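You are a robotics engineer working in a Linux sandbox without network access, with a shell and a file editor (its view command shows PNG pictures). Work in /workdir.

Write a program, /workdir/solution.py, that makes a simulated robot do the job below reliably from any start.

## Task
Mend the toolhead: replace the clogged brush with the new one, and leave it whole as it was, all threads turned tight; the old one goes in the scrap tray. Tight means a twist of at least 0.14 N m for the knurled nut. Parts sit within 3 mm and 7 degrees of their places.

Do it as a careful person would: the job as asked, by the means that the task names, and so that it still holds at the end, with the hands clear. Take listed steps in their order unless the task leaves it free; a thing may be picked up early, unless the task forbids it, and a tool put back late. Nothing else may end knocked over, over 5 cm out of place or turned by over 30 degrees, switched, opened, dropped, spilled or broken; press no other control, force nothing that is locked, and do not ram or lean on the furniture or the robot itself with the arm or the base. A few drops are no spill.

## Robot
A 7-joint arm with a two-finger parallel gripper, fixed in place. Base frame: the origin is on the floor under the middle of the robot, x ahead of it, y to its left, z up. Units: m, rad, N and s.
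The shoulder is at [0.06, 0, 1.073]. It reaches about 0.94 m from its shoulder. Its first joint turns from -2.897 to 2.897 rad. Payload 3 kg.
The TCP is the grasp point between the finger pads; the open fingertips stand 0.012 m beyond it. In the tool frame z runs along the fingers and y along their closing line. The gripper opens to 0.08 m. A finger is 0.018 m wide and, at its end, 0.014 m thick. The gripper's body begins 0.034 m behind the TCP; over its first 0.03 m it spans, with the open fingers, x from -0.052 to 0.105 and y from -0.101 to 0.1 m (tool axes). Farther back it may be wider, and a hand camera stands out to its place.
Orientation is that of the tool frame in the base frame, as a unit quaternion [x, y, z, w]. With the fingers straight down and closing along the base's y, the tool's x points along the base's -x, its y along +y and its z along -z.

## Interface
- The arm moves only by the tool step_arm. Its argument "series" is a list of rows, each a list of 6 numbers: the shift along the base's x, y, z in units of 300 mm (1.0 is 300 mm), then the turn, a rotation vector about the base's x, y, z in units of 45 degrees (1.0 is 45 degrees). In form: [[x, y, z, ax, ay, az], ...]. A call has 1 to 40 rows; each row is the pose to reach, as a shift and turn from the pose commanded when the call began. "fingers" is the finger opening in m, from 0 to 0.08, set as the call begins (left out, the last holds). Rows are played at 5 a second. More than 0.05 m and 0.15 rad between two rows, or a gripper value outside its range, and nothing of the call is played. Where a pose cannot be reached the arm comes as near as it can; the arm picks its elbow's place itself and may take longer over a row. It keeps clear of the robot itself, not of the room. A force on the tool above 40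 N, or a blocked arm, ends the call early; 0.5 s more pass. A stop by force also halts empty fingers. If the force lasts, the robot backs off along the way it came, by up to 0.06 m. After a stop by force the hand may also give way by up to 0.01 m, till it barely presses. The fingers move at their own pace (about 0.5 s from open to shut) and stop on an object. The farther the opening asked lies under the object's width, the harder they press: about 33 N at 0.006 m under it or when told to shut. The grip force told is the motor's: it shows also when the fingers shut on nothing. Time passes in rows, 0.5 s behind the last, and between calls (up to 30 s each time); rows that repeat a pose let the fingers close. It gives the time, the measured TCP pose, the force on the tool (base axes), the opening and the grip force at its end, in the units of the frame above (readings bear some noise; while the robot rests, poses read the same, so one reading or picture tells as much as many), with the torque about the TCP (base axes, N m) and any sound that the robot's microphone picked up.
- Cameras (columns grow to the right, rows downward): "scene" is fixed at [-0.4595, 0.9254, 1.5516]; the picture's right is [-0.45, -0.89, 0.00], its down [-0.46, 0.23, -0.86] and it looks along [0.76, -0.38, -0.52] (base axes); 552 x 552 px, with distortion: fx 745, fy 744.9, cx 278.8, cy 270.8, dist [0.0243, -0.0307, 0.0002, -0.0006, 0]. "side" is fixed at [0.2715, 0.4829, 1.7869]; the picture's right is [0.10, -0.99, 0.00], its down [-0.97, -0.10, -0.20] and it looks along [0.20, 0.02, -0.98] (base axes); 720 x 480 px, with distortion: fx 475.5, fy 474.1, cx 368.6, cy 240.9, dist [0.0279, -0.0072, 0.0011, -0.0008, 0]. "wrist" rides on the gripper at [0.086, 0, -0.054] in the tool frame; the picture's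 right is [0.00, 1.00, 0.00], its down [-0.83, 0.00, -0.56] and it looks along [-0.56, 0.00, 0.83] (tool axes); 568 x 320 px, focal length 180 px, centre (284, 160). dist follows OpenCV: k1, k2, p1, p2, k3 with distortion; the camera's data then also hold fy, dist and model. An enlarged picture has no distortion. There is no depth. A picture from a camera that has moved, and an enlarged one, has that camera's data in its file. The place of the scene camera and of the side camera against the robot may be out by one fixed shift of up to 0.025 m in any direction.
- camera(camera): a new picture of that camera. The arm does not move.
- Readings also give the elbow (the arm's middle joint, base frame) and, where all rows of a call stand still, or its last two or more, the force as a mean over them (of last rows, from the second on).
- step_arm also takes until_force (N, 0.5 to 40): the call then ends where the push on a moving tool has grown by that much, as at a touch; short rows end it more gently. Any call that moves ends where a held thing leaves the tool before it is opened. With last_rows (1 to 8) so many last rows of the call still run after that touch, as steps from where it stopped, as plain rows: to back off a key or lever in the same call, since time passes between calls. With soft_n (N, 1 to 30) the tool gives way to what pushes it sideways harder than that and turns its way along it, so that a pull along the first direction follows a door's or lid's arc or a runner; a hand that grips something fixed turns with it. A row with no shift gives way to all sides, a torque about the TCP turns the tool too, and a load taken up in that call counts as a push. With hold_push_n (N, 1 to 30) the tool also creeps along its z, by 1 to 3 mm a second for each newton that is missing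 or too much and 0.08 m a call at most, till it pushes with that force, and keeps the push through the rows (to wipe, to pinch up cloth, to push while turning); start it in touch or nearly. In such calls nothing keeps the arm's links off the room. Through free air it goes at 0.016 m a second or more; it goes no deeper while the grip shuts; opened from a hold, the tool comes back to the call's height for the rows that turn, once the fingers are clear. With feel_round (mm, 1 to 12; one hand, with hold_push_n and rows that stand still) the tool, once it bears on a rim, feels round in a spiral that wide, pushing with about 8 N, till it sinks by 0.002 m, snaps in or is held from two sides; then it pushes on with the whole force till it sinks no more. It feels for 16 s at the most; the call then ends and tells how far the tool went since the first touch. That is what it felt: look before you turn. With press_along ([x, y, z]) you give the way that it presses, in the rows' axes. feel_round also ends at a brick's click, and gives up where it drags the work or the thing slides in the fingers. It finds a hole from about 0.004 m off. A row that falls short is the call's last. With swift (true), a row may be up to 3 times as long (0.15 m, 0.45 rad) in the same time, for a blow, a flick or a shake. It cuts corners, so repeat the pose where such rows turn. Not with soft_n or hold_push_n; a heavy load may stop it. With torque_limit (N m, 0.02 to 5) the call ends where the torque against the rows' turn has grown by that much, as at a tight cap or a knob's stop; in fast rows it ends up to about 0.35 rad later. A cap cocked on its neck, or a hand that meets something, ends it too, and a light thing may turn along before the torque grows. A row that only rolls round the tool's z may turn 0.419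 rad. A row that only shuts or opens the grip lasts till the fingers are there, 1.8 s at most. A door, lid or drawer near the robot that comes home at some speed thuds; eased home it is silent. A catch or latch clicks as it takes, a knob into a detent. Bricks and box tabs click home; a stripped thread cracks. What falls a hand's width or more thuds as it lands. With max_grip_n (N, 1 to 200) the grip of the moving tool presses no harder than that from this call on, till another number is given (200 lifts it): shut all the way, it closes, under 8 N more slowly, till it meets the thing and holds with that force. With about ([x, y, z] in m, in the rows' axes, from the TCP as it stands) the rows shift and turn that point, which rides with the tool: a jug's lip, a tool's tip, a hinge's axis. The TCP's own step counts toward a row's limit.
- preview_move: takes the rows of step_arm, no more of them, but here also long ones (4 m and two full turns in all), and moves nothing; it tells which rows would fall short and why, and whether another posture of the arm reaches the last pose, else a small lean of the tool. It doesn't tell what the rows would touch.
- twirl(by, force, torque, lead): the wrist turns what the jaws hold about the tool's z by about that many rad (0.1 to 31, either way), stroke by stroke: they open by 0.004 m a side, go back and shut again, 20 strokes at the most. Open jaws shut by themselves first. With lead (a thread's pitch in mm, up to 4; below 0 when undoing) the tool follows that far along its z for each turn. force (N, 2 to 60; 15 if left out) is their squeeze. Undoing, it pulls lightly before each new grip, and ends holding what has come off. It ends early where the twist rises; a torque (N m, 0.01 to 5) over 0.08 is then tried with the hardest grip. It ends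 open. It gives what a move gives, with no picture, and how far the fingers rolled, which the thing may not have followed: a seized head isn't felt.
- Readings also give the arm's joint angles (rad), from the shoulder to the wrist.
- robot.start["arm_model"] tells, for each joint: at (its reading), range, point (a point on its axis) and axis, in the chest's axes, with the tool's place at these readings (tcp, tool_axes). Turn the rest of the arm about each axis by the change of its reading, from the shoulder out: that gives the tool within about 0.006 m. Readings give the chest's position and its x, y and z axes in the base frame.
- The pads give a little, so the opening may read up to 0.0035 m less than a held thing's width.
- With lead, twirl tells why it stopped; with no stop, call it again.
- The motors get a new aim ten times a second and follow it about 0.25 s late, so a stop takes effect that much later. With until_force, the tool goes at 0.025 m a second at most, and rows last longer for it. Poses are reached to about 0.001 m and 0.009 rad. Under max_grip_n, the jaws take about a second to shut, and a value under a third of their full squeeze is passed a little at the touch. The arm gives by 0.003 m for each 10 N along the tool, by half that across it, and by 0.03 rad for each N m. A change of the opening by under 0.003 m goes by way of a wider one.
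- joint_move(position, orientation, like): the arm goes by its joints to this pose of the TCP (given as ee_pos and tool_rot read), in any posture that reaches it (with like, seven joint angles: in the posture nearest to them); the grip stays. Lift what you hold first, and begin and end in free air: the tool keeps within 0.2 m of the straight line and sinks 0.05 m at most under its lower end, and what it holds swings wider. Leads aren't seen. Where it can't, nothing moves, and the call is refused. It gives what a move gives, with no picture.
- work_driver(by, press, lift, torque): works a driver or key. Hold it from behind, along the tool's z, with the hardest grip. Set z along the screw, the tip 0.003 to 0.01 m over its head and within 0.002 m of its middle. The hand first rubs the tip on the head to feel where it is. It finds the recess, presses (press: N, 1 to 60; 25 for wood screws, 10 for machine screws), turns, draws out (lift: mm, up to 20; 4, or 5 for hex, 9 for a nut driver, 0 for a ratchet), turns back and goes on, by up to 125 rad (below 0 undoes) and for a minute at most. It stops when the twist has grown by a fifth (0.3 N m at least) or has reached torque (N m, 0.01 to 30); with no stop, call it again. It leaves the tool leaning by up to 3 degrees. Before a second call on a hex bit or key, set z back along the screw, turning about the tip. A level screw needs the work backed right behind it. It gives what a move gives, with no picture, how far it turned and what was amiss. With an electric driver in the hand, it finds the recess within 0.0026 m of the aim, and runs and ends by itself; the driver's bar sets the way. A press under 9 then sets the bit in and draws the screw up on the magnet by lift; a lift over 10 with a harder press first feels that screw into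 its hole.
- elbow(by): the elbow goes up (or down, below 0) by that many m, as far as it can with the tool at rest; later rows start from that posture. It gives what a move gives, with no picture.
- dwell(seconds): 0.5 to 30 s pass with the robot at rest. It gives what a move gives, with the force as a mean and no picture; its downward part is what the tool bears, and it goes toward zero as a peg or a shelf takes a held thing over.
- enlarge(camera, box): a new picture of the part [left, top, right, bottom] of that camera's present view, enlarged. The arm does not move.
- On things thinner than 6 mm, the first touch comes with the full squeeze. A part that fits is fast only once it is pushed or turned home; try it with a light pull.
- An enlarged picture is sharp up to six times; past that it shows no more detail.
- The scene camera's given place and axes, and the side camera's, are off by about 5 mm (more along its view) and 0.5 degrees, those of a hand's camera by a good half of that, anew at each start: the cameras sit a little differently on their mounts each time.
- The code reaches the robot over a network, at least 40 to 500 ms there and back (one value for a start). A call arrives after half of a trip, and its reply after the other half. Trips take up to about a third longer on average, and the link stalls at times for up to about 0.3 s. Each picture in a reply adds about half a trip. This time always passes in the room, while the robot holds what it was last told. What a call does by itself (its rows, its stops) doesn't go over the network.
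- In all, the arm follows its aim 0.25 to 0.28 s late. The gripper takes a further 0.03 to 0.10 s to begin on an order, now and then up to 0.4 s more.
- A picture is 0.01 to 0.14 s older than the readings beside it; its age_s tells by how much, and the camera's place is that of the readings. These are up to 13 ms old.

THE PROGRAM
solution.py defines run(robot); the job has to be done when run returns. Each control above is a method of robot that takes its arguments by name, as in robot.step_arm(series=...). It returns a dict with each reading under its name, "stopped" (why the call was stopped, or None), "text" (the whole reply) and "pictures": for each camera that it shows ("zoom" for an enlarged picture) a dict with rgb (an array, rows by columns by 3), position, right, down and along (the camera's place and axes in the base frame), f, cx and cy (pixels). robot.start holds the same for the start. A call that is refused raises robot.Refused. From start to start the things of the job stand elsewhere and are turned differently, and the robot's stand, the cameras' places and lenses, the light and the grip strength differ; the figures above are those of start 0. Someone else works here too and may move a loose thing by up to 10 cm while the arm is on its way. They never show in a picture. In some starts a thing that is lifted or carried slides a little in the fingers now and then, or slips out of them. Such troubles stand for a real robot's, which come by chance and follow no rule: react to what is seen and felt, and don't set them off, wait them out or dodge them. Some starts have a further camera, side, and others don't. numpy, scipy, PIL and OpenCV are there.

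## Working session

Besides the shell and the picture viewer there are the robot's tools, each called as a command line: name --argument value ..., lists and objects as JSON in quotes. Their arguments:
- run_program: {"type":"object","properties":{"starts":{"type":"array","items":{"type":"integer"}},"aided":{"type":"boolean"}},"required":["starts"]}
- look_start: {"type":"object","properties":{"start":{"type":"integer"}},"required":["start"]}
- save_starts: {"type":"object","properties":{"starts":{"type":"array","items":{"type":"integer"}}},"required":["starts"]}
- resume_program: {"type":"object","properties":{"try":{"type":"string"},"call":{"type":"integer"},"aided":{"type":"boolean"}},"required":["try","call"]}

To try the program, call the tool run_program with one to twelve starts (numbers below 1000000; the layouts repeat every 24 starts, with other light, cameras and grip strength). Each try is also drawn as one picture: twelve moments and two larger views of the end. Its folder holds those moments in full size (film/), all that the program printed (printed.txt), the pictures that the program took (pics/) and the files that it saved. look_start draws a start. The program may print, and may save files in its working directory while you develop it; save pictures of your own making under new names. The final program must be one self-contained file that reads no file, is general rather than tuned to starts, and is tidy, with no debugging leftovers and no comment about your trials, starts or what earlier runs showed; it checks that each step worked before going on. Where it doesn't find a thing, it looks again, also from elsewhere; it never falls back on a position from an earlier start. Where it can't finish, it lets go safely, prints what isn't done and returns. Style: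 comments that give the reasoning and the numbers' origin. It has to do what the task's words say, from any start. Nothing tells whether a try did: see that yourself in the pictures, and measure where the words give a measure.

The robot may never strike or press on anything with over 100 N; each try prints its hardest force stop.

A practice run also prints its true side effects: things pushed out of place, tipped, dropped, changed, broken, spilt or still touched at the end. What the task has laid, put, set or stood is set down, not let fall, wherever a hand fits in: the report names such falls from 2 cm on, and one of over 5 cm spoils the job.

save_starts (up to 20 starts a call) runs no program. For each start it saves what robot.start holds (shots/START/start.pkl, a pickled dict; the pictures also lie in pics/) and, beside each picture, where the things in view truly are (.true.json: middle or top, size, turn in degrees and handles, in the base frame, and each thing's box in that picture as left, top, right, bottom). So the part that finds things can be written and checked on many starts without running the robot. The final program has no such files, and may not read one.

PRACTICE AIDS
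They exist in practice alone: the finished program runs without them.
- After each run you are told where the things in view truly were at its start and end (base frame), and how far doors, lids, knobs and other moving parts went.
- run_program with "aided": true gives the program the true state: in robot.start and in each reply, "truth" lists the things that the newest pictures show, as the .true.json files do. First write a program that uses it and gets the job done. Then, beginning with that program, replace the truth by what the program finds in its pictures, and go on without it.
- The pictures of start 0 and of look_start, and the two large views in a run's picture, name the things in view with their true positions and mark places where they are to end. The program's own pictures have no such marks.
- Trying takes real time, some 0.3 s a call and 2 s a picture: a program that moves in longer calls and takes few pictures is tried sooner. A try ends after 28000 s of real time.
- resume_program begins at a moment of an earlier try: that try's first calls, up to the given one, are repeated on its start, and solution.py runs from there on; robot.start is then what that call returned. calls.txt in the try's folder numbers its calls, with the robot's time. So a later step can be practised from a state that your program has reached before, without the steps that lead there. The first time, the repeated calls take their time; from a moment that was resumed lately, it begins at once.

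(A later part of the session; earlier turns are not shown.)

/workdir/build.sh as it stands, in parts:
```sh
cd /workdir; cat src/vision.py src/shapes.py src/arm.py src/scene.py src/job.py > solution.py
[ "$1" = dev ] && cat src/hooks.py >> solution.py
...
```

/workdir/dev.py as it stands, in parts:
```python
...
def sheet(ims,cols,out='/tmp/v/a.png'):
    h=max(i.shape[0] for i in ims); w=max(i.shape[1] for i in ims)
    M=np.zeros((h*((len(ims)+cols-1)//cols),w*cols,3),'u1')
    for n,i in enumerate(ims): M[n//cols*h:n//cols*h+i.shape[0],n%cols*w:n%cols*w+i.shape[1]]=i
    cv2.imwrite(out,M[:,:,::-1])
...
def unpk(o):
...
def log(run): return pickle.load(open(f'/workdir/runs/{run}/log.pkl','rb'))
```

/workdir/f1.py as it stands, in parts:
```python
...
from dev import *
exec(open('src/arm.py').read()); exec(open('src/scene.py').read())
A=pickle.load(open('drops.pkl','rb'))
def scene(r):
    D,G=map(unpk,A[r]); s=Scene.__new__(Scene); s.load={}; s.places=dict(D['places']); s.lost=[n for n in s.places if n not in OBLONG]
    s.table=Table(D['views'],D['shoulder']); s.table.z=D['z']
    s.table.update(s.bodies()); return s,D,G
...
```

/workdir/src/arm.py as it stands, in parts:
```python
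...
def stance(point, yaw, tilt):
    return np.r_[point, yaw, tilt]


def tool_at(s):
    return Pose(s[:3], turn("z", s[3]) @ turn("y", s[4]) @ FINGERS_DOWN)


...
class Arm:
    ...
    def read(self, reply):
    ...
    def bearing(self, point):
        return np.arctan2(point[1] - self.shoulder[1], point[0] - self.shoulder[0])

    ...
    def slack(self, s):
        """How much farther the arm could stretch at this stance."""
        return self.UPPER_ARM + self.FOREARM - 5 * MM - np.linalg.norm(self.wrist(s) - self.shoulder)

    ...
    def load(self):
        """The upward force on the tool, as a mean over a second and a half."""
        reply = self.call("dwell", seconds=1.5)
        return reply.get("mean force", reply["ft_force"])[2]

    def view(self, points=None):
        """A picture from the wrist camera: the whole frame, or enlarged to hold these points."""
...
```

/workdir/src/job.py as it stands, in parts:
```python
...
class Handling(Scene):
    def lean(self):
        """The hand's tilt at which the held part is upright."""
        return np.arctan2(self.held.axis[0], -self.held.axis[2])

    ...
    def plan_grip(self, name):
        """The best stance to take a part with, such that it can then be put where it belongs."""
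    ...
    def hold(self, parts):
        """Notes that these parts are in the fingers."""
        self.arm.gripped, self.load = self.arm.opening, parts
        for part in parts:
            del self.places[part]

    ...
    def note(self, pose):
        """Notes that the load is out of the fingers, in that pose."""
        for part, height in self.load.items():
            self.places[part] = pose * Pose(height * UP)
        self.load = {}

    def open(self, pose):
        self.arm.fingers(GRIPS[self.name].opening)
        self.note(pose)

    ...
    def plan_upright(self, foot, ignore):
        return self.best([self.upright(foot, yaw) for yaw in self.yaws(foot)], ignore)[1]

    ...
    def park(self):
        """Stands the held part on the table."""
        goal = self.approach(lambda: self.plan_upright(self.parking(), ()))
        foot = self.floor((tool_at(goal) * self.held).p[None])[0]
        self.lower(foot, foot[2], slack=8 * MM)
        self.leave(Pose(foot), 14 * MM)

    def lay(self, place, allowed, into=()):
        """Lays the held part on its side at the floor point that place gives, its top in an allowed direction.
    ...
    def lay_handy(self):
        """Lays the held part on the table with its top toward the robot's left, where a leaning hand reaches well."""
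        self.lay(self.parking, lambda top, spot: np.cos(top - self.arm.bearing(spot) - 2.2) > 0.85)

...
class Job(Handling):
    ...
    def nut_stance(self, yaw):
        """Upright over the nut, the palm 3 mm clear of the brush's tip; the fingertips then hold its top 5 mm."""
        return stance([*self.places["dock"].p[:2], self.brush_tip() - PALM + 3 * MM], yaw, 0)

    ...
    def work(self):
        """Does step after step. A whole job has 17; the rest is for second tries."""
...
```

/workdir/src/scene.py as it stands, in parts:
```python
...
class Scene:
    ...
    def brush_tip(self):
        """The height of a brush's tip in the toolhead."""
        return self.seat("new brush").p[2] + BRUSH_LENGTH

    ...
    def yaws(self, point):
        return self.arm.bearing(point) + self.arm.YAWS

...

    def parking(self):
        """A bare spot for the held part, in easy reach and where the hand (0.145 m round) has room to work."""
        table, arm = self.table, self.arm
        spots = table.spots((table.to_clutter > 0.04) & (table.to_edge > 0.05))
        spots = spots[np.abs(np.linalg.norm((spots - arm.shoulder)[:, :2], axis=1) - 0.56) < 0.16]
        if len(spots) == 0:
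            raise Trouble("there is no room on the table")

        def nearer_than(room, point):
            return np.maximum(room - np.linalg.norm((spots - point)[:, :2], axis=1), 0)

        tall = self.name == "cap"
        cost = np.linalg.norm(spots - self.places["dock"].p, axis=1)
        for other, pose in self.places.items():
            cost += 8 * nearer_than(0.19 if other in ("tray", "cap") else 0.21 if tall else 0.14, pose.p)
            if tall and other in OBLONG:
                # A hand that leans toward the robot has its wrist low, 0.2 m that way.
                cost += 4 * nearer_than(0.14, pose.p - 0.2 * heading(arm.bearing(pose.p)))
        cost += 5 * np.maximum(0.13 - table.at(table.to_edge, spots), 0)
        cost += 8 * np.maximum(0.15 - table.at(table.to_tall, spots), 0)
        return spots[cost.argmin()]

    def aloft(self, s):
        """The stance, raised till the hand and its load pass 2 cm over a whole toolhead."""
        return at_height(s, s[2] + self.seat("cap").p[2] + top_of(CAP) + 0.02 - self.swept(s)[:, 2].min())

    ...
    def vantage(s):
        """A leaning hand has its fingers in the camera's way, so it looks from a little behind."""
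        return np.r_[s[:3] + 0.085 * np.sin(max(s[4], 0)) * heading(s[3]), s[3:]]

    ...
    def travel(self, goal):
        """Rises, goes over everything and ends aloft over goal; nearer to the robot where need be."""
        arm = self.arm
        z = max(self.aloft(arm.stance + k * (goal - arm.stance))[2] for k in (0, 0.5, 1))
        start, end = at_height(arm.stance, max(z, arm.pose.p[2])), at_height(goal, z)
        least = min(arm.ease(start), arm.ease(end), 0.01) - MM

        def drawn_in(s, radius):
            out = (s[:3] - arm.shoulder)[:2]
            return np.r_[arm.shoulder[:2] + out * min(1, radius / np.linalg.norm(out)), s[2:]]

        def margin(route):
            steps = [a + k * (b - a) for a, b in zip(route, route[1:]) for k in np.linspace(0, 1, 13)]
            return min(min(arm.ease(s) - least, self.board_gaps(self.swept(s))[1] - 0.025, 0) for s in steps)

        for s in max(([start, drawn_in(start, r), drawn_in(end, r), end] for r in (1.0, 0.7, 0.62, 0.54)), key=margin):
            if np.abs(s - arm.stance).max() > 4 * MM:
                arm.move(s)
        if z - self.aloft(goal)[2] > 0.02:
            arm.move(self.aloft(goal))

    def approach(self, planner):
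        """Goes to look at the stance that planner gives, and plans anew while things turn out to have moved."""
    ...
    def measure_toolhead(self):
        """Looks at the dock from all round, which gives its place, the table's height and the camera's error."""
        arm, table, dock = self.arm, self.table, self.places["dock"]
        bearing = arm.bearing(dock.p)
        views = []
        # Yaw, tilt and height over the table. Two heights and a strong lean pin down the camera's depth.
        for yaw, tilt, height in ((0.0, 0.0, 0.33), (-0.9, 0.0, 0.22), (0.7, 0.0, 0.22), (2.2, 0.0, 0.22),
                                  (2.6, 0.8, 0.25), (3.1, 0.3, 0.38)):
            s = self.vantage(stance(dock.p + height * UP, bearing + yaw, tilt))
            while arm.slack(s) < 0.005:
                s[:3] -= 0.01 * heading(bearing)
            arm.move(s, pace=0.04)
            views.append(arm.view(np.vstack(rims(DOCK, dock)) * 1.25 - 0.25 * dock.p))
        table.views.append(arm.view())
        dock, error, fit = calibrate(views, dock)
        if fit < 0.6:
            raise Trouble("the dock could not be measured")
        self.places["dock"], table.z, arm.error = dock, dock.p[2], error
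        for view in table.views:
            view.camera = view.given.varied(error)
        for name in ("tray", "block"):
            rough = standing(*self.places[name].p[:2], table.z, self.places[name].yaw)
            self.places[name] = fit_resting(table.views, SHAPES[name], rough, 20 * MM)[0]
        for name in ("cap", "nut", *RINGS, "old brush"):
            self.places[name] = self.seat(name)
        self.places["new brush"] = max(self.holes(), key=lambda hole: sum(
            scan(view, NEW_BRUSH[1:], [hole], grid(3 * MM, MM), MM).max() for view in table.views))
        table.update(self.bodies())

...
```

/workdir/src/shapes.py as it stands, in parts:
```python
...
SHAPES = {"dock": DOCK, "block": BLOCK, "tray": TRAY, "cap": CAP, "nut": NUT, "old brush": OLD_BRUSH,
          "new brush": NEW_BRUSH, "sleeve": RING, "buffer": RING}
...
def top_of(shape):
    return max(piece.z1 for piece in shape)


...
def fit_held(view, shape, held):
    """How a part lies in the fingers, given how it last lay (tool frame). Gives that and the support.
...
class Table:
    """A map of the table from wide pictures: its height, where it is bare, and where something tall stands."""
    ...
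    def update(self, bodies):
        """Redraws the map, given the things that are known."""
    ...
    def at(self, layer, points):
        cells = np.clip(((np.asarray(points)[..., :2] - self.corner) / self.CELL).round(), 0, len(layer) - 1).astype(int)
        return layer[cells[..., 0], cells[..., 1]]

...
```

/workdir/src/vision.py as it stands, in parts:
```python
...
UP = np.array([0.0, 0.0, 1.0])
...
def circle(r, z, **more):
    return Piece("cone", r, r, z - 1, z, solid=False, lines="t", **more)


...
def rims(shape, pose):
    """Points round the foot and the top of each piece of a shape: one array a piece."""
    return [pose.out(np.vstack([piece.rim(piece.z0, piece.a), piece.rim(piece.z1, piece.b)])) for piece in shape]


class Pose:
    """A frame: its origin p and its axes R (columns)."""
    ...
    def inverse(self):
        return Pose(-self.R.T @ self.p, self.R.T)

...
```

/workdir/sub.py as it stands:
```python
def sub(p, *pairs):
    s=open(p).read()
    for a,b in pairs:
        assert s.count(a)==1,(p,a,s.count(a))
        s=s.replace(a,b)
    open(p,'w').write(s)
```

View /tmp/v/a.png

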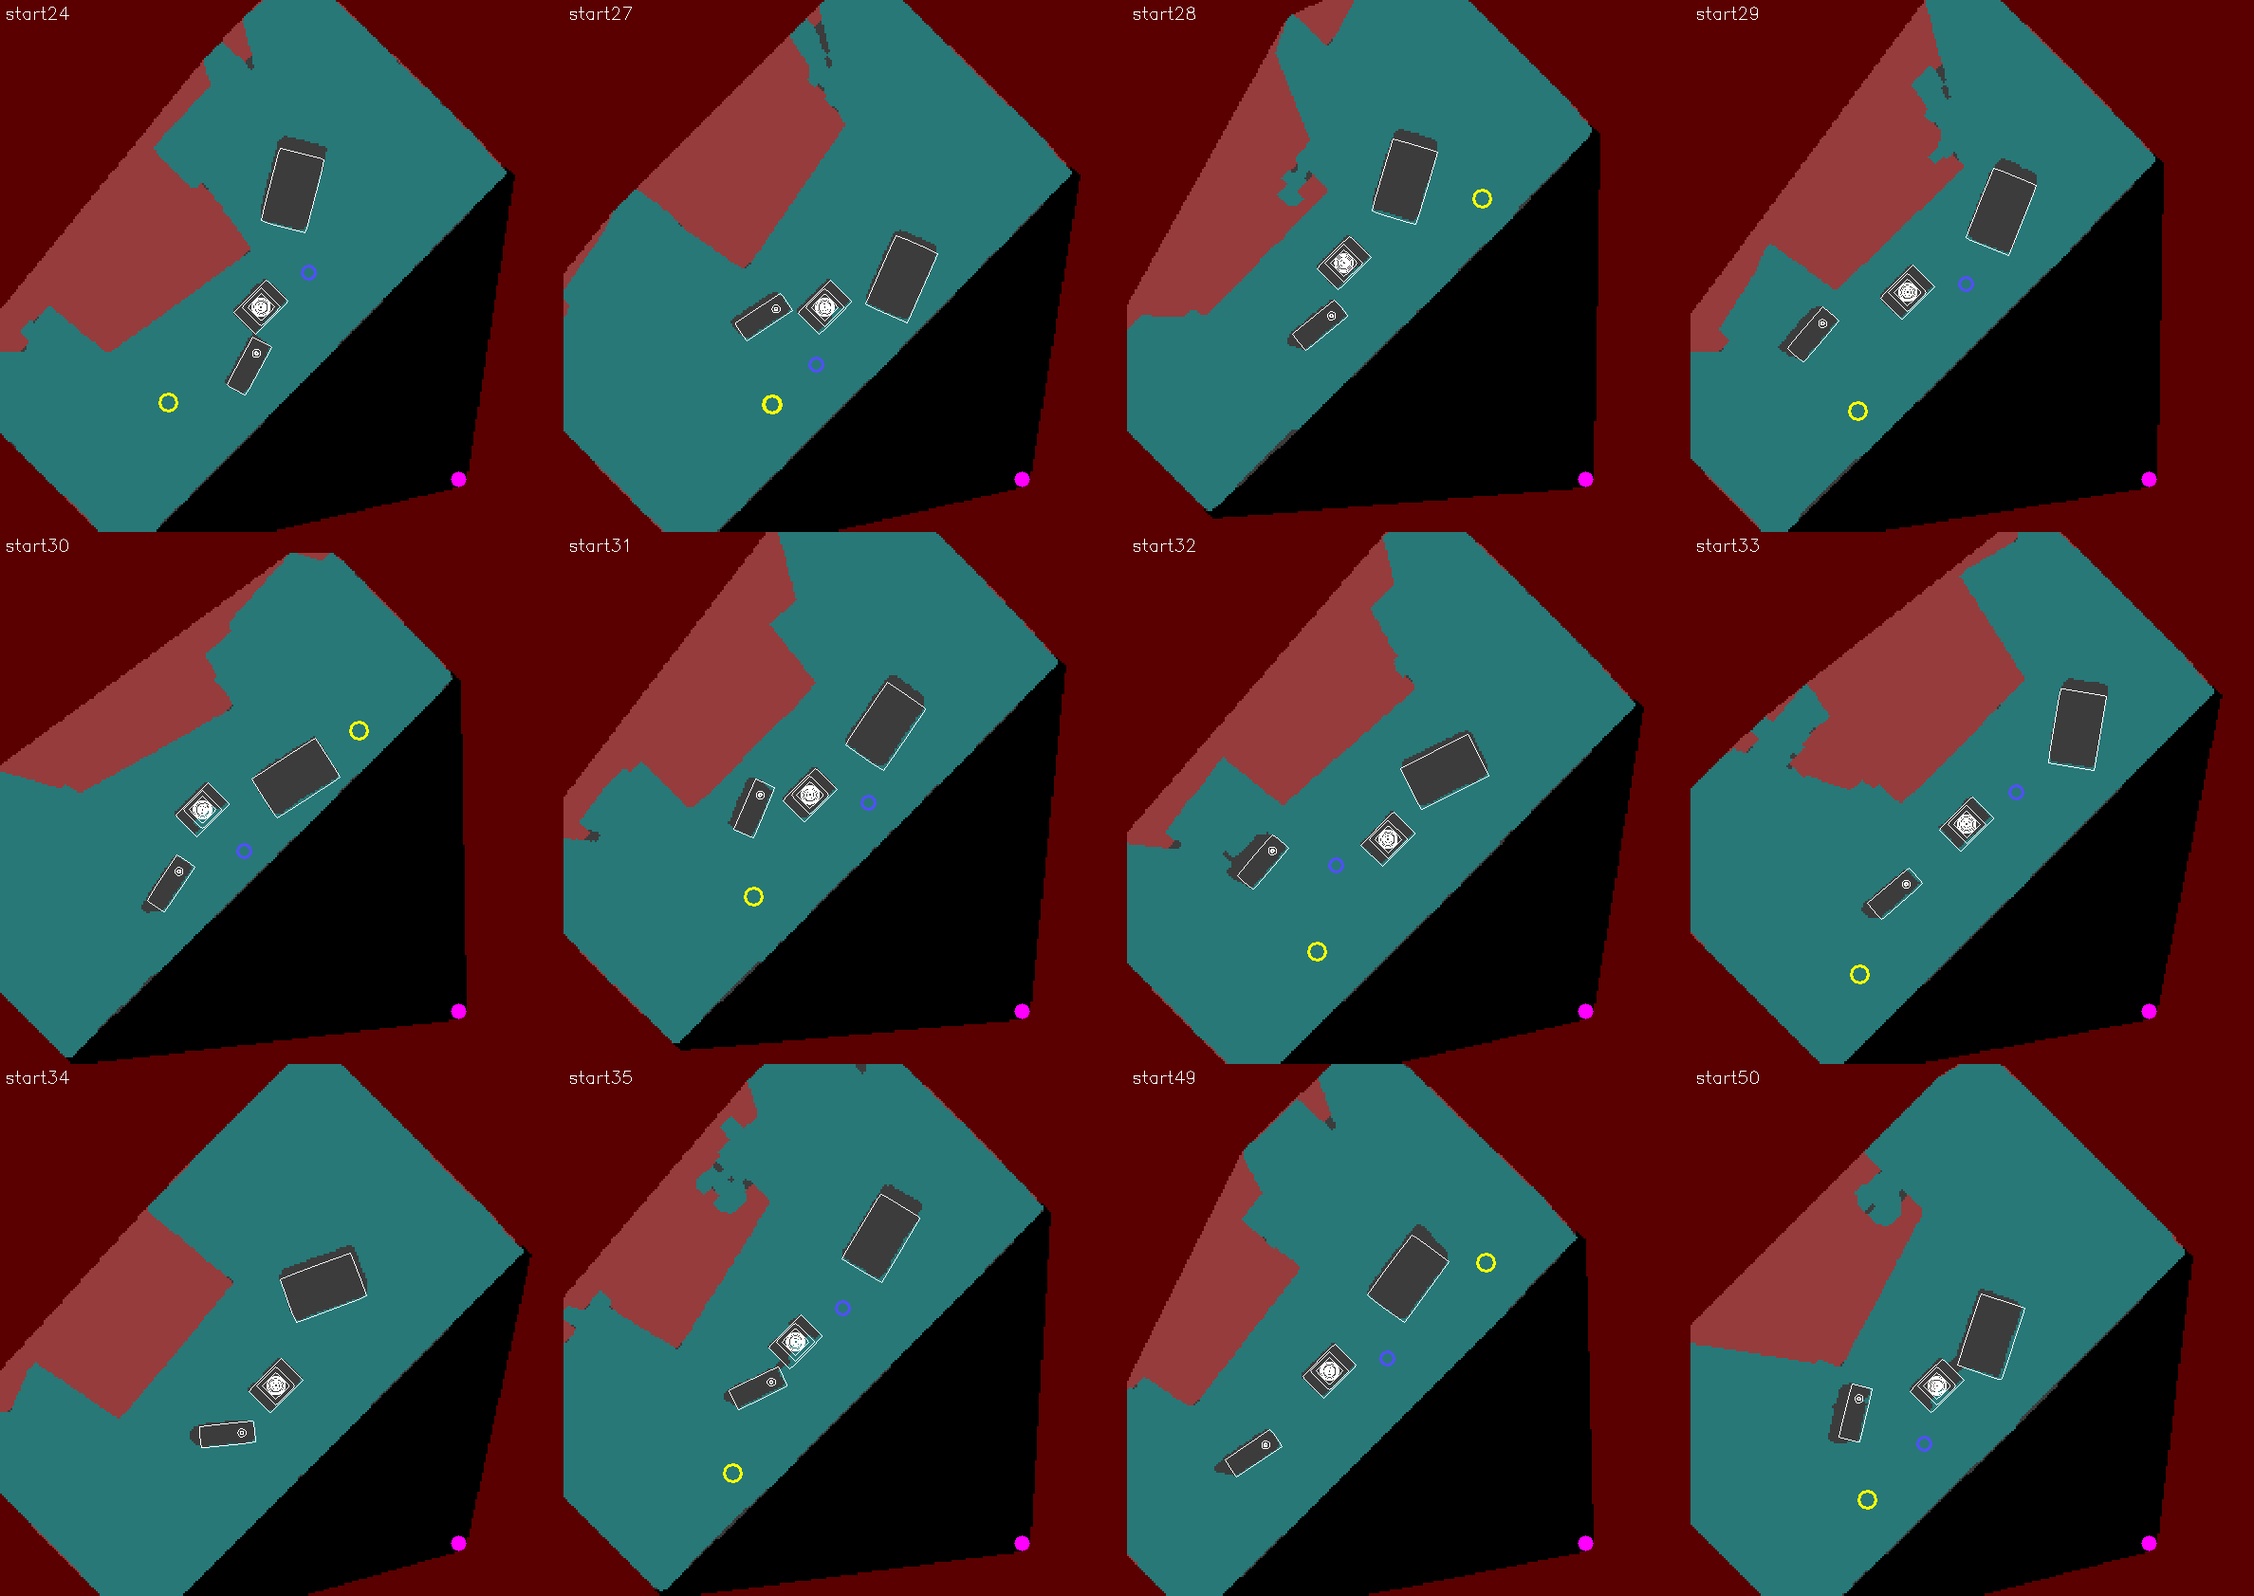

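```bash
cd /workdir && cat > /tmp/r1.py <<'E'
import sys,re,glob; sys.path.insert(0,'/workdir')
from dev import *
exec(open('src/arm.py').read())
a=Arm.__new__(Arm); a.shoulder=np.array([.06,0,1.073])
for z in (.79,.83,.93,1.01):
    print(z,[ (t, max(r for r in np.arange(.5,1,.005) if a.slack(stance([.06+r,0,z],np.pi,t))>0).round(3)) for t in (0,.3,.55,.8)])
for d in sorted(glob.glob('runs/02[3-8]_*')):
    try: L=pickle.load(open(d+'/log.pkl','rb'))
    except Exception: continue
    last={}
    for e in L:
        tr=e[-1]
        if not isinstance(tr,dict): continue
        for n in ('storage cap','knurled nut','brush block','scrap tray'):
            t=tr.get(n)
            if not t or 'centre' not in t: continue
            c=np.array(t['centre'])
            if n in last and abs(c[2]-last[n][2])<.002 and c[2]<.80 and .015<np.linalg.norm(c-last[n]):
                print(d[5:],n,'r %.3f -> %.3f'%(np.hypot(*(last[n][:2]-[.06,0])),np.hypot(*(c[:2]-[.06,0]))),'d',(c-last[n])[:2].round(3), 'inward %.3f'%((c-last[n])[:2]@[.707,.707]))
            last[n]=c
E
python /tmp/r1.py; grep -A2 -h '^== cap_off' runs/028_*/log.txt | grep ' at ' | cut -c1-150
```

```text
0.79 [(0, np.float64(0.795)), (0.3, np.float64(0.85)), (0.55, np.float64(0.88)), (0.8, np.float64(0.895))]
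0.83 [(0, np.float64(0.8)), (0.3, np.float64(0.855)), (0.55, np.float64(0.885)), (0.8, np.float64(0.905))]
0.93 [(0, np.float64(0.8)), (0.3, np.float64(0.855)), (0.55, np.float64(0.895)), (0.8, np.float64(0.92))]
1.01 [(0, np.float64(0.785)), (0.3, np.float64(0.85)), (0.55, np.float64(0.895)), (0.8, np.float64(0.92))]
025_start0 storage cap r 0.767 -> 0.756 d [-0.046  0.002] inward -0.031
025_start1 knurled nut r 0.661 -> 0.668 d [-0.009  0.017] inward 0.006
025_start1 knurled nut r 0.668 -> 0.726 d [0.031 0.05 ] inward 0.057
  #23 at [0.4738 0.4744 0.8798] yaw 54 (rel 5) tilt 0 slack 0.173
  #23 at [0.4734 0.474  0.8794] yaw 224 (rel 175) tilt 0 slack 0.174
  #22 at [0.5792 0.5804 0.879 ] yaw 223 (rel 175) tilt 17 slack 0.081
  #23 at [0.5094 0.5797 0.8793] yaw 57 (rel 5) tilt 0 slack 0.069
  #22 at [0.5443 0.6149 0.8788] yaw 227 (rel 175) tilt 17 slack 0.077
  #22 at [0.5797 0.5092 0.8781] yaw 219 (rel 175) tilt 0 slack 0.075
  #22 at [0.4735 0.4742 0.8788] yaw 224 (rel 175) tilt 0 slack 0.174
  #23 at [0.5097 0.4383 0.8782] yaw 129 (rel 85) tilt 0 slack 0.175
  #22 at [0.4388 0.4388 0.8794] yaw 224 (rel 175) tilt 0 slack 0.223
  #23 at [0.4739 0.6148 0.8793] yaw 231 (rel 175) tilt 0 slack 0.062
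  #22 at [0.4385 0.5094 0.8796] yaw 228 (rel 175) tilt 0 slack 0.168
```

```bash
cd /workdir && python - <<'E'
from sub import sub
sub('src/scene.py',
('''    def parking(self):
        """A bare spot for the held part, in easy reach and where the hand (0.145 m round) has room to work."""
        table, arm = self.table, self.arm
        spots = table.spots((table.to_clutter > 0.04) & (table.to_edge > 0.05))
        spots = spots[np.abs(np.linalg.norm((spots - arm.shoulder)[:, :2], axis=1) - 0.56) < 0.16]
''','''    def parking(self, reach):
        """A bare spot for the held part within reach of the shoulder, where the hand (0.145 m round) has room."""
        table, arm = self.table, self.arm
        spots = table.spots((table.to_clutter > 0.04) & (table.to_edge > 0.05))
        radius = np.linalg.norm((spots - arm.shoulder)[:, :2], axis=1)
        spots = spots[(radius > 0.4) & (radius < reach)]
'''),
('''        cost += 5 * np.maximum(0.13 - table.at(table.to_edge, spots), 0)
''','''        # Round parts roll if they topple, so they are kept well inside the table.
        cost += 40 * np.maximum(0.22 - table.at(table.to_edge, spots), 0) ** 2
'''),
('''        for s in max(([start, drawn_in(start, r), drawn_in(end, r), end] for r in (1.0, 0.7, 0.62, 0.54)), key=margin):
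''','''        # The outermost route that is free wins, since that keeps the load over the table.
        routes = [[start, drawn_in(start, r), drawn_in(end, r), end] for r in (1.0, *np.arange(0.78, 0.53, -0.04))]
        for s in max(routes, key=margin):
'''))
sub('src/job.py',
('''        goal = self.approach(lambda: self.plan_upright(self.parking(), ()))
''','''        # An upright hand reaches 0.785 m from the shoulder, a leaning one farther.
        reach = 0.765 + 0.15 * abs(np.sin(self.lean()))
        goal = self.approach(lambda: self.plan_upright(self.parking(reach), ()))
'''),
('''        self.lay(self.parking, lambda''','''        self.lay(partial(self.parking, 0.72), lambda'''))
E
cat > /tmp/m2.py <<'E'
import sys,re,glob; sys.path.insert(0,'/workdir')
from dev import *
for f in ('arm','scene','job'): exec(open('src/%s.py'%f).read())
T=pickle.load(open('tables.pkl','rb')); ims=[]
for run,e in T.items():
    views,z,sh,places=unpk(e[2]); t=Table(views,sh); t.z=z; t.update([(SHAPES[n],p) for n,p in places.items()])
    j=Job.__new__(Job); a=j.arm=Arm.__new__(Arm); a.shoulder=np.array(sh); a.opening=.04; a.gripped=None
    j.table=t; j.places=dict(places); j.lost=[]; j.load={}; j.shunned=[]
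    a.stance=stance(places['dock'].p+.3*UP,a.bearing(places['dock'].p)+3.1,.3); a.pose=tool_at(a.stance)
    im=np.zeros(t.bare.shape+(3,),'u1'); im[t.top]=(60,60,60); im[t.bare]=(40,120,120); im[t.to_tall<0]+=np.array((90,0,0),'u1')
    k=1.5; im=cv2.resize(im,None,fx=k,fy=k,interpolation=cv2.INTER_NEAREST)
    px=lambda p: tuple(((np.asarray(p)[:2]-t.corner)/t.CELL*k).astype(int)[::-1].tolist())
    for n,p in places.items():
        for pts in rims(SHAPES[n],p): cv2.polylines(im,[cv2.convexHull(np.array([px(q) for q in pts],'i4'))],True,(255,255,255))
    out=[]
    def moves(goal,col):
        pts=[a.stance[:3].copy()]
        def mv(s,pace=0): a.stance=np.array(s); a.pose=tool_at(s); pts.append(a.stance[:3].copy())
        a.move=mv; j.travel(goal)
        if col: cv2.polylines(im,[np.array([px(p) for p in pts],'i4')],False,col)
        return min(t.at(t.to_edge,p) for p in pts)
    def best_cost(f):
        cs=[]; b=Scene.best
        def spy(s,st,ig): r=b(s,st,ig); cs.append(r[0]); return r
        Scene.best=spy; r=f(); Scene.best=b; return r,cs
    for name in ('cap','nut'):
        s=j.plan_grip(name) if name=='cap' else j.nut_stance(j.yaws(j.places['dock'].p)[-2])
        a.stance=s; a.pose=tool_at(s); j.held=a.pose.inverse()*j.places[name]; j.hold({name:0.0}); a.stance=j.aloft(s); a.pose=tool_at(a.stance)
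        spot=j.parking(0.765+0.15*abs(np.sin(j.lean())))
        g,cs=best_cost(lambda: j.plan_upright(spot,()))
        e0=moves(j.vantage(g),(255,255,0) if name=='cap' else (120,120,255))
        cv2.circle(im,px(spot),6 if name=='cap' else 5,(255,255,0) if name=='cap' else (80,80,255),2)
        j.note(Pose(spot)); out.append('%s tilt %.1f r %.2f edge %.2f/%.2f cost %.1f'%(name,s[4],np.hypot(*(spot-sh)[:2]),t.at(t.to_edge,spot),e0,cs[0]))
    for name in ('buffer','old brush','new brush','nut','cap'):
        s,cs=best_cost(lambda: j.plan_grip(name)); out.append('%s %s'%(name[:3],np.round(min(cs),1)))
    print(run[4:],'dock edge %.2f'%t.at(t.to_edge,places['dock'].p),' | '.join(out))
    cv2.circle(im,px(sh),6,(255,0,255),-1)
    im=im[int(215*k):int(470*k),int(190*k):int(460*k)][::-1,::-1].copy(); cv2.putText(im,run[4:],(5,20),0,.6,(255,255,255)); ims.append(im)
sheet(ims,4)
E
python /tmp/m2.py
```

```text
start24 dock edge 0.21 cap tilt 0.0 r 0.74 edge 0.23/0.21 cost 0.0 | nut tilt 0.0 r 0.62 edge 0.18/0.18 cost 0.0 | buf 0.8 | old 0.1 | new 0.0 | nut 0.0 | cap 0.0
start27 dock edge 0.21 cap tilt 0.0 r 0.75 edge 0.30/0.21 cost 0.1 | nut tilt 0.0 r 0.69 edge 0.21/0.21 cost 0.0 | buf 0.0 | old 0.0 | new 0.0 | nut 0.0 | cap 0.0
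start28 dock edge 0.22 cap tilt 0.3 r 0.80 edge 0.15/0.13 cost 0.0 | nut tilt 0.0 r 0.68 edge 0.12/0.12 cost 0.0 | buf 0.6 | old 0.1 | new 0.0 | nut 0.0 | cap 0.0
start29 dock edge 0.21 cap tilt 0.0 r 0.76 edge 0.14/0.14 cost 0.1 | nut tilt 0.0 r 0.73 edge 0.17/0.17 cost 0.0 | buf 0.0 | old 0.1 | new 0.0 | nut 0.0 | cap 0.0
start30 dock edge 0.21 cap tilt 0.3 r 0.81 edge 0.19/0.17 cost 0.0 | nut tilt 0.0 r 0.65 edge 0.07/0.07 cost 0.1 | buf 0.1 | old 0.0 | new 0.0 | nut 0.0 | cap 0.1
start31 dock edge 0.21 cap tilt 0.0 r 0.76 edge 0.18/0.18 cost 0.0 | nut tilt 0.0 r 0.67 edge 0.14/0.14 cost 0.2 | buf 0.1 | old 0.0 | new 0.0 | nut 0.0 | cap 0.0
start32 dock edge 0.21 cap tilt 0.0 r 0.74 edge 0.20/0.20 cost 0.0 | nut tilt 0.0 r 0.69 edge 0.25/0.21 cost 0.1 | buf 0.0 | old 0.0 | new 0.0 | nut 0.0 | cap 0.0
start33 dock edge 0.21 cap tilt 0.0 r 0.76 edge 0.19/0.19 cost 0.0 | nut tilt 0.0 r 0.63 edge 0.19/0.19 cost 0.1 | buf 0.0 | old 0.1 | new 0.0 | nut 0.0 | cap 0.0
start34 dock edge 0.21 cap tilt 0.0 r 0.76 edge 0.26/0.21 cost 0.0 | nut tilt 0.0 r 0.52 edge 0.14/0.14 cost 0.0 | buf 0.1 | old 0.0 | new 0.0 | nut 0.0 | cap 0.0
start35 dock edge 0.21 cap tilt 0.0 r 0.76 edge 0.14/0.14 cost 0.1 | nut tilt 0.0 r 0.71 edge 0.18/0.18 cost 0.0 | buf 0.2 | old 0.1 | new 0.0 | nut 0.0 | cap 0.0
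start49 dock edge 0.21 cap tilt 0.0 r 0.76 edge 0.17/0.17 cost 0.2 | nut tilt 0.0 r 0.66 edge 0.14/0.14 cost 0.0 | buf 0.0 | old 0.0 | new 0.0 | nut 0.0 | cap 0.0
start50 dock edge 0.21 cap tilt 0.0 r 0.76 edge 0.30/0.21 cost 0.2 | nut tilt 0.0 r 0.63 edge 0.17/0.17 cost 0.0 | buf 0.0 | old 0.0 | new 0.0 | nut 0.0 | cap 0.0
```

View /tmp/v/a.png

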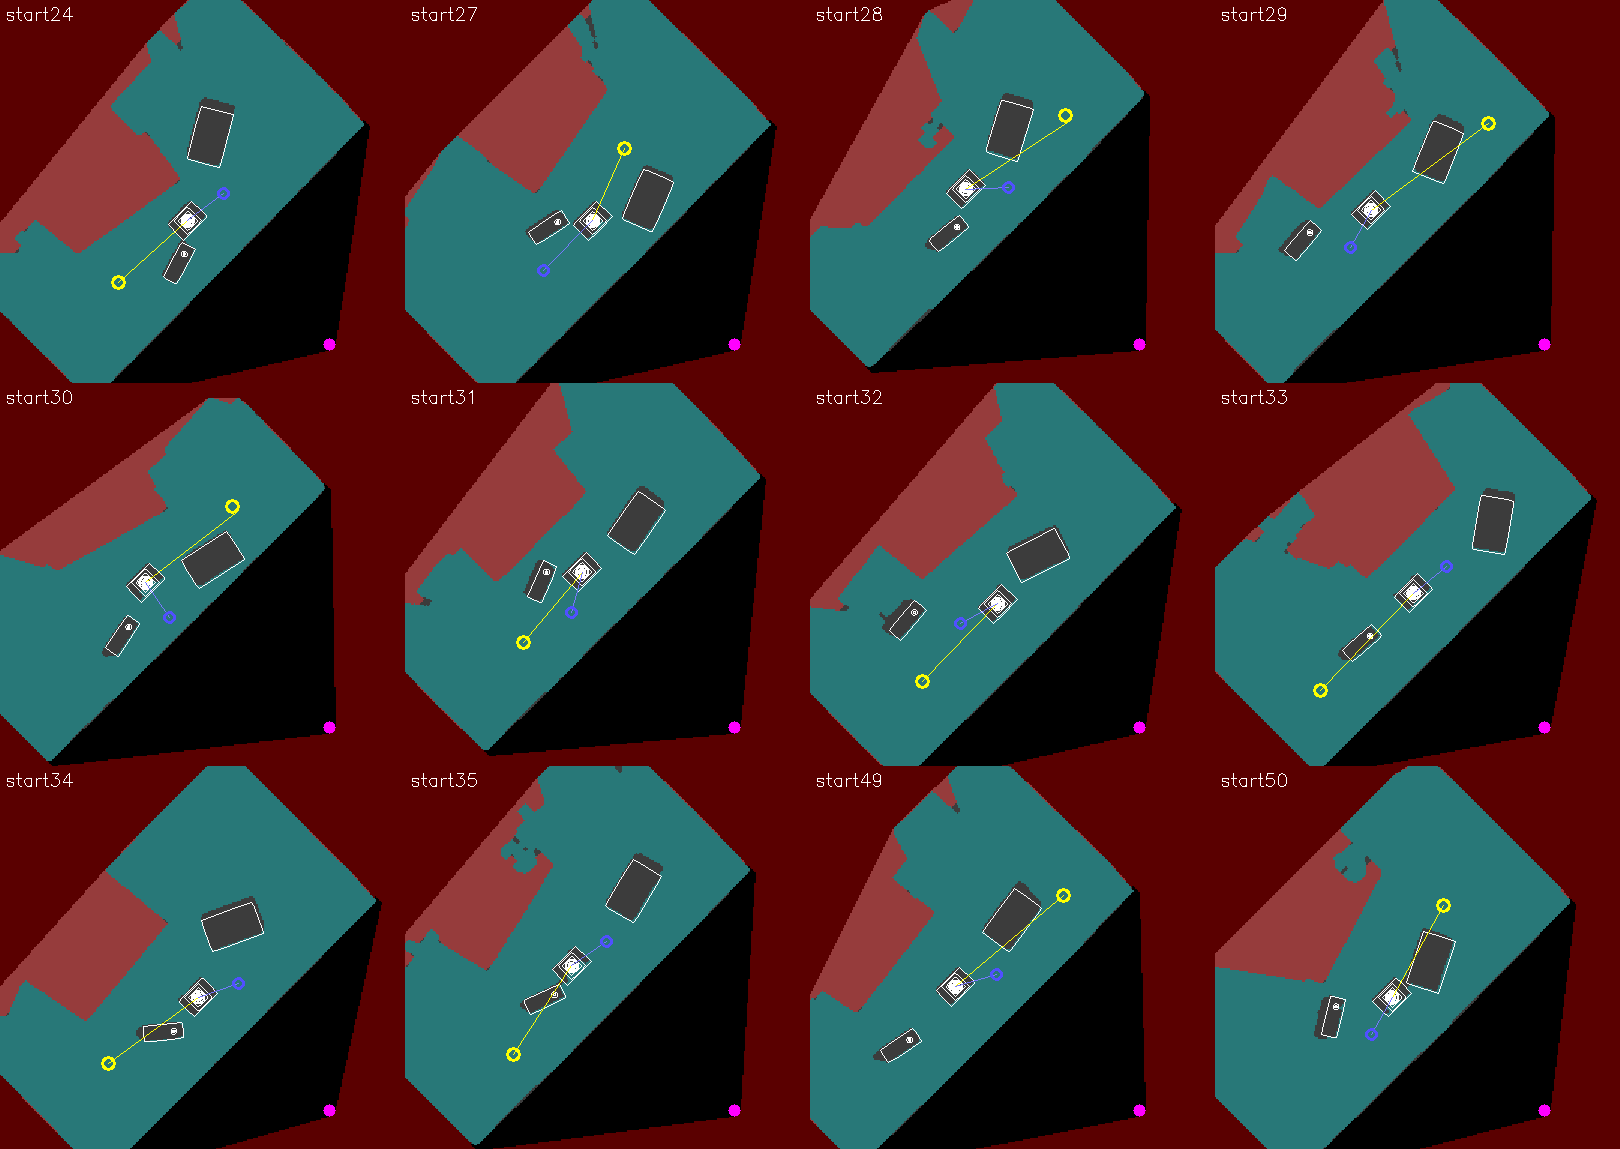

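```bash
cd /workdir && cat > /tmp/h1.py <<'E'
import sys,re,glob; sys.path.insert(0,'/workdir')
from dev import *
N={'cap':'storage cap','nut':'knurled nut','old brush':'clogged brush','new brush':'new brush','buffer':'rubber buffer','sleeve':'brass sleeve'}
S={}; ims=[]
for d in sorted(glob.glob('runs/028_*')):
    for e in pickle.load(open(d+'/log.pkl','rb')):
        if e[0]!='held': continue
        view,shape,held,(P,sup)=unpk(e[2]); name=e[1]; S.setdefault(name,[]).append(sup)
        if sup<.62:
            alts=[fit_held(view,shape,held*Pose(-s*UP)) for s in (.018,.036)]
            t=e[3].get(N[name],{}).get('centre')
            er=lambda P: np.linalg.norm((view.tool*P).out([0,0,top_of(SHAPES[name])/2])-t)*1e3
            print(d[9:],view.no,name,'%.2f (%.0f)'%(sup,er(P)),['%.2f (%.0f)'%(f,er(p)) for p,f in alts])
for n,s in S.items(): print(n,len(s),np.percentile(s,[0,5,25,50,100]).round(2))
E
python /tmp/h1.py
```

```text
start24 40 cap 0.49 (3) ['0.44 (2)', '0.39 (12)']
start27 44 cap 0.32 (21) ['0.41 (1)', '0.41 (2)']
start27 60 cap 0.22 (22) ['0.50 (1)', '0.50 (1)']
start27 75 cap 0.30 (18) ['0.40 (1)', '0.39 (1)']
start28 40 cap 0.61 (1) ['0.39 (6)', '0.26 (23)']
start29 49 cap 0.61 (0) ['0.40 (7)', '0.22 (25)']
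start30 44 cap 0.62 (1) ['0.37 (8)', '0.26 (27)']
start31 381 cap 0.35 (30) ['0.69 (1)', '0.61 (4)']
start31 400 cap 0.38 (30) ['0.63 (1)', '0.59 (4)']
start31 406 cap 0.27 (29) ['0.53 (1)', '0.55 (4)']
start31 413 cap 0.34 (30) ['0.58 (2)', '0.51 (3)']
start31 419 cap 0.35 (30) ['0.57 (2)', '0.50 (3)']
start31 426 cap 0.34 (31) ['0.49 (3)', '0.47 (4)']
start31 434 cap 0.32 (29) ['0.46 (2)', '0.42 (4)']
start31 451 cap 0.34 (30) ['0.50 (2)', '0.42 (8)']
start31 458 cap 0.35 (29) ['0.47 (1)', '0.43 (5)']
start31 464 cap 0.34 (31) ['0.46 (2)', '0.43 (4)']
start31 469 cap 0.35 (31) ['0.48 (2)', '0.44 (4)']
start31 475 cap 0.35 (29) ['0.50 (3)', '0.45 (4)']
start31 483 cap 0.38 (30) ['0.49 (1)', '0.43 (4)']
start31 498 cap 0.43 (31) ['0.56 (1)', '0.45 (2)']
start31 505 cap 0.39 (21) ['0.41 (8)', '0.39 (1)']
start31 510 cap 0.38 (21) ['0.41 (2)', '0.40 (3)']
start31 517 cap 0.39 (21) ['0.34 (3)', '0.47 (3)']
start31 524 cap 0.37 (22) ['0.40 (6)', '0.43 (1)']
start31 531 cap 0.24 (18) ['0.32 (1)', '0.30 (4)']
start31 546 cap 0.28 (19) ['0.42 (6)', '0.39 (5)']
start31 551 cap 0.34 (20) ['0.42 (7)', '0.37 (4)']
start31 557 cap 0.35 (20) ['0.43 (6)', '0.37 (4)']
start31 563 cap 0.32 (19) ['0.42 (2)', '0.41 (1)']
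start31 570 cap 0.38 (20) ['0.41 (2)', '0.42 (2)']
start31 577 cap 0.22 (20) ['0.40 (3)', '0.39 (1)']
start31 595 cap 0.18 (19) ['0.40 (3)', '0.44 (1)']
start31 600 cap 0.18 (19) ['0.39 (3)', '0.42 (2)']
start31 605 cap 0.18 (19) ['0.38 (2)', '0.37 (1)']
start31 612 cap 0.18 (20) ['0.41 (1)', '0.45 (1)']
start31 618 cap 0.19 (19) ['0.37 (1)', '0.40 (3)']
start31 626 cap 0.27 (20) ['0.42 (2)', '0.47 (6)']
start31 643 cap 0.38 (21) ['0.39 (2)', '0.43 (1)']
start31 649 cap 0.37 (21) ['0.39 (2)', '0.43 (1)']
start31 656 cap 0.38 (21) ['0.40 (3)', '0.40 (1)']
start31 663 cap 0.35 (21) ['0.39 (2)', '0.45 (1)']
start31 669 cap 0.35 (21) ['0.39 (2)', '0.38 (4)']
start31 677 cap 0.42 (19) ['0.44 (3)', '0.40 (6)']
start31 697 cap 0.41 (6) ['0.41 (5)', '0.38 (7)']
start31 704 cap 0.39 (7) ['0.41 (3)', '0.40 (7)']
start31 711 cap 0.38 (7) ['0.42 (3)', '0.39 (7)']
start31 718 cap 0.40 (8) ['0.43 (3)', '0.37 (6)']
start31 724 cap 0.40 (7) ['0.45 (3)', '0.38 (7)']
start31 731 cap 0.39 (30) ['0.48 (3)', '0.44 (7)']
start31 746 cap 0.38 (6) ['0.50 (2)', '0.35 (8)']
start31 751 cap 0.39 (6) ['0.48 (2)', '0.34 (8)']
start31 757 cap 0.34 (8) ['0.43 (4)', '0.37 (7)']
start31 764 cap 0.39 (8) ['0.47 (3)', '0.36 (7)']
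start31 769 cap 0.37 (7) ['0.46 (3)', '0.36 (7)']
start31 777 cap 0.45 (8) ['0.40 (2)', '0.42 (7)']
start31 797 cap 0.37 (1) ['0.48 (2)', '0.32 (34)']
start31 804 cap 0.40 (1) ['0.47 (1)', '0.32 (33)']
start31 810 cap 0.36 (1) ['0.45 (2)', '0.31 (33)']
start31 817 cap 0.38 (1) ['0.46 (2)', '0.32 (34)']
start31 824 cap 0.39 (2) ['0.48 (2)', '0.31 (34)']
start31 833 cap 0.39 (1) ['0.44 (2)', '0.32 (41)']
start31 851 cap 0.39 (1) ['0.41 (1)', '0.36 (37)']
start31 856 cap 0.40 (1) ['0.40 (1)', '0.38 (36)']
start31 863 cap 0.40 (1) ['0.40 (1)', '0.36 (42)']
start31 870 cap 0.42 (1) ['0.41 (1)', '0.35 (36)']
start31 875 cap 0.42 (1) ['0.40 (6)', '0.29 (41)']
start31 883 cap 0.41 (1) ['0.36 (6)', '0.31 (33)']
start31 900 cap 0.47 (1) ['0.42 (5)', '0.38 (40)']
start31 907 cap 0.55 (1) ['0.38 (7)', '0.27 (44)']
start31 915 cap 0.62 (1) ['0.47 (5)', '0.34 (34)']
start31 921 cap 0.61 (1) ['0.44 (6)', '0.38 (44)']
start31 928 cap 0.61 (2) ['0.44 (5)', '0.35 (42)']
start31 961 cap 0.61 (1) ['0.43 (6)', '0.36 (43)']
start31 968 cap 0.60 (2) ['0.43 (6)', '0.39 (41)']
start31 1012 cap 0.60 (2) ['0.39 (6)', '0.30 (34)']
start31 1018 cap 0.60 (1) ['0.45 (6)', '0.32 (34)']
start31 1024 cap 0.60 (1) ['0.43 (6)', '0.29 (34)']
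start31 1031 cap 0.60 (1) ['0.42 (6)', '0.30 (49)']
start32 350 cap 0.61 (1) ['0.35 (11)', '0.32 (23)']
start49 39 cap 0.59 (1) ['0.33 (17)', '0.25 (27)']
start49 44 cap 0.57 (0) ['0.32 (10)', '0.29 (24)']
start49 244 new brush 0.61 (1) ['0.53 (10)', '0.36 (36)']
start50 249 new brush 0.60 (1) ['0.52 (7)', '0.38 (28)']
start50 254 new brush 0.58 (1) ['0.48 (7)', '0.38 (26)']
start50 368 cap 0.55 (0) ['0.28 (9)', '0.27 (23)']
cap 122 [0.18 0.22 0.37 0.42 0.82]
nut 31 [0.81 0.83 0.94 0.95 0.98]
buffer 20 [0.87 0.91 0.94 0.95 0.99]
old brush 20 [0.8  0.82 0.87 0.88 0.93]
new brush 20 [0.58 0.6  0.73 0.75 0.87]
```

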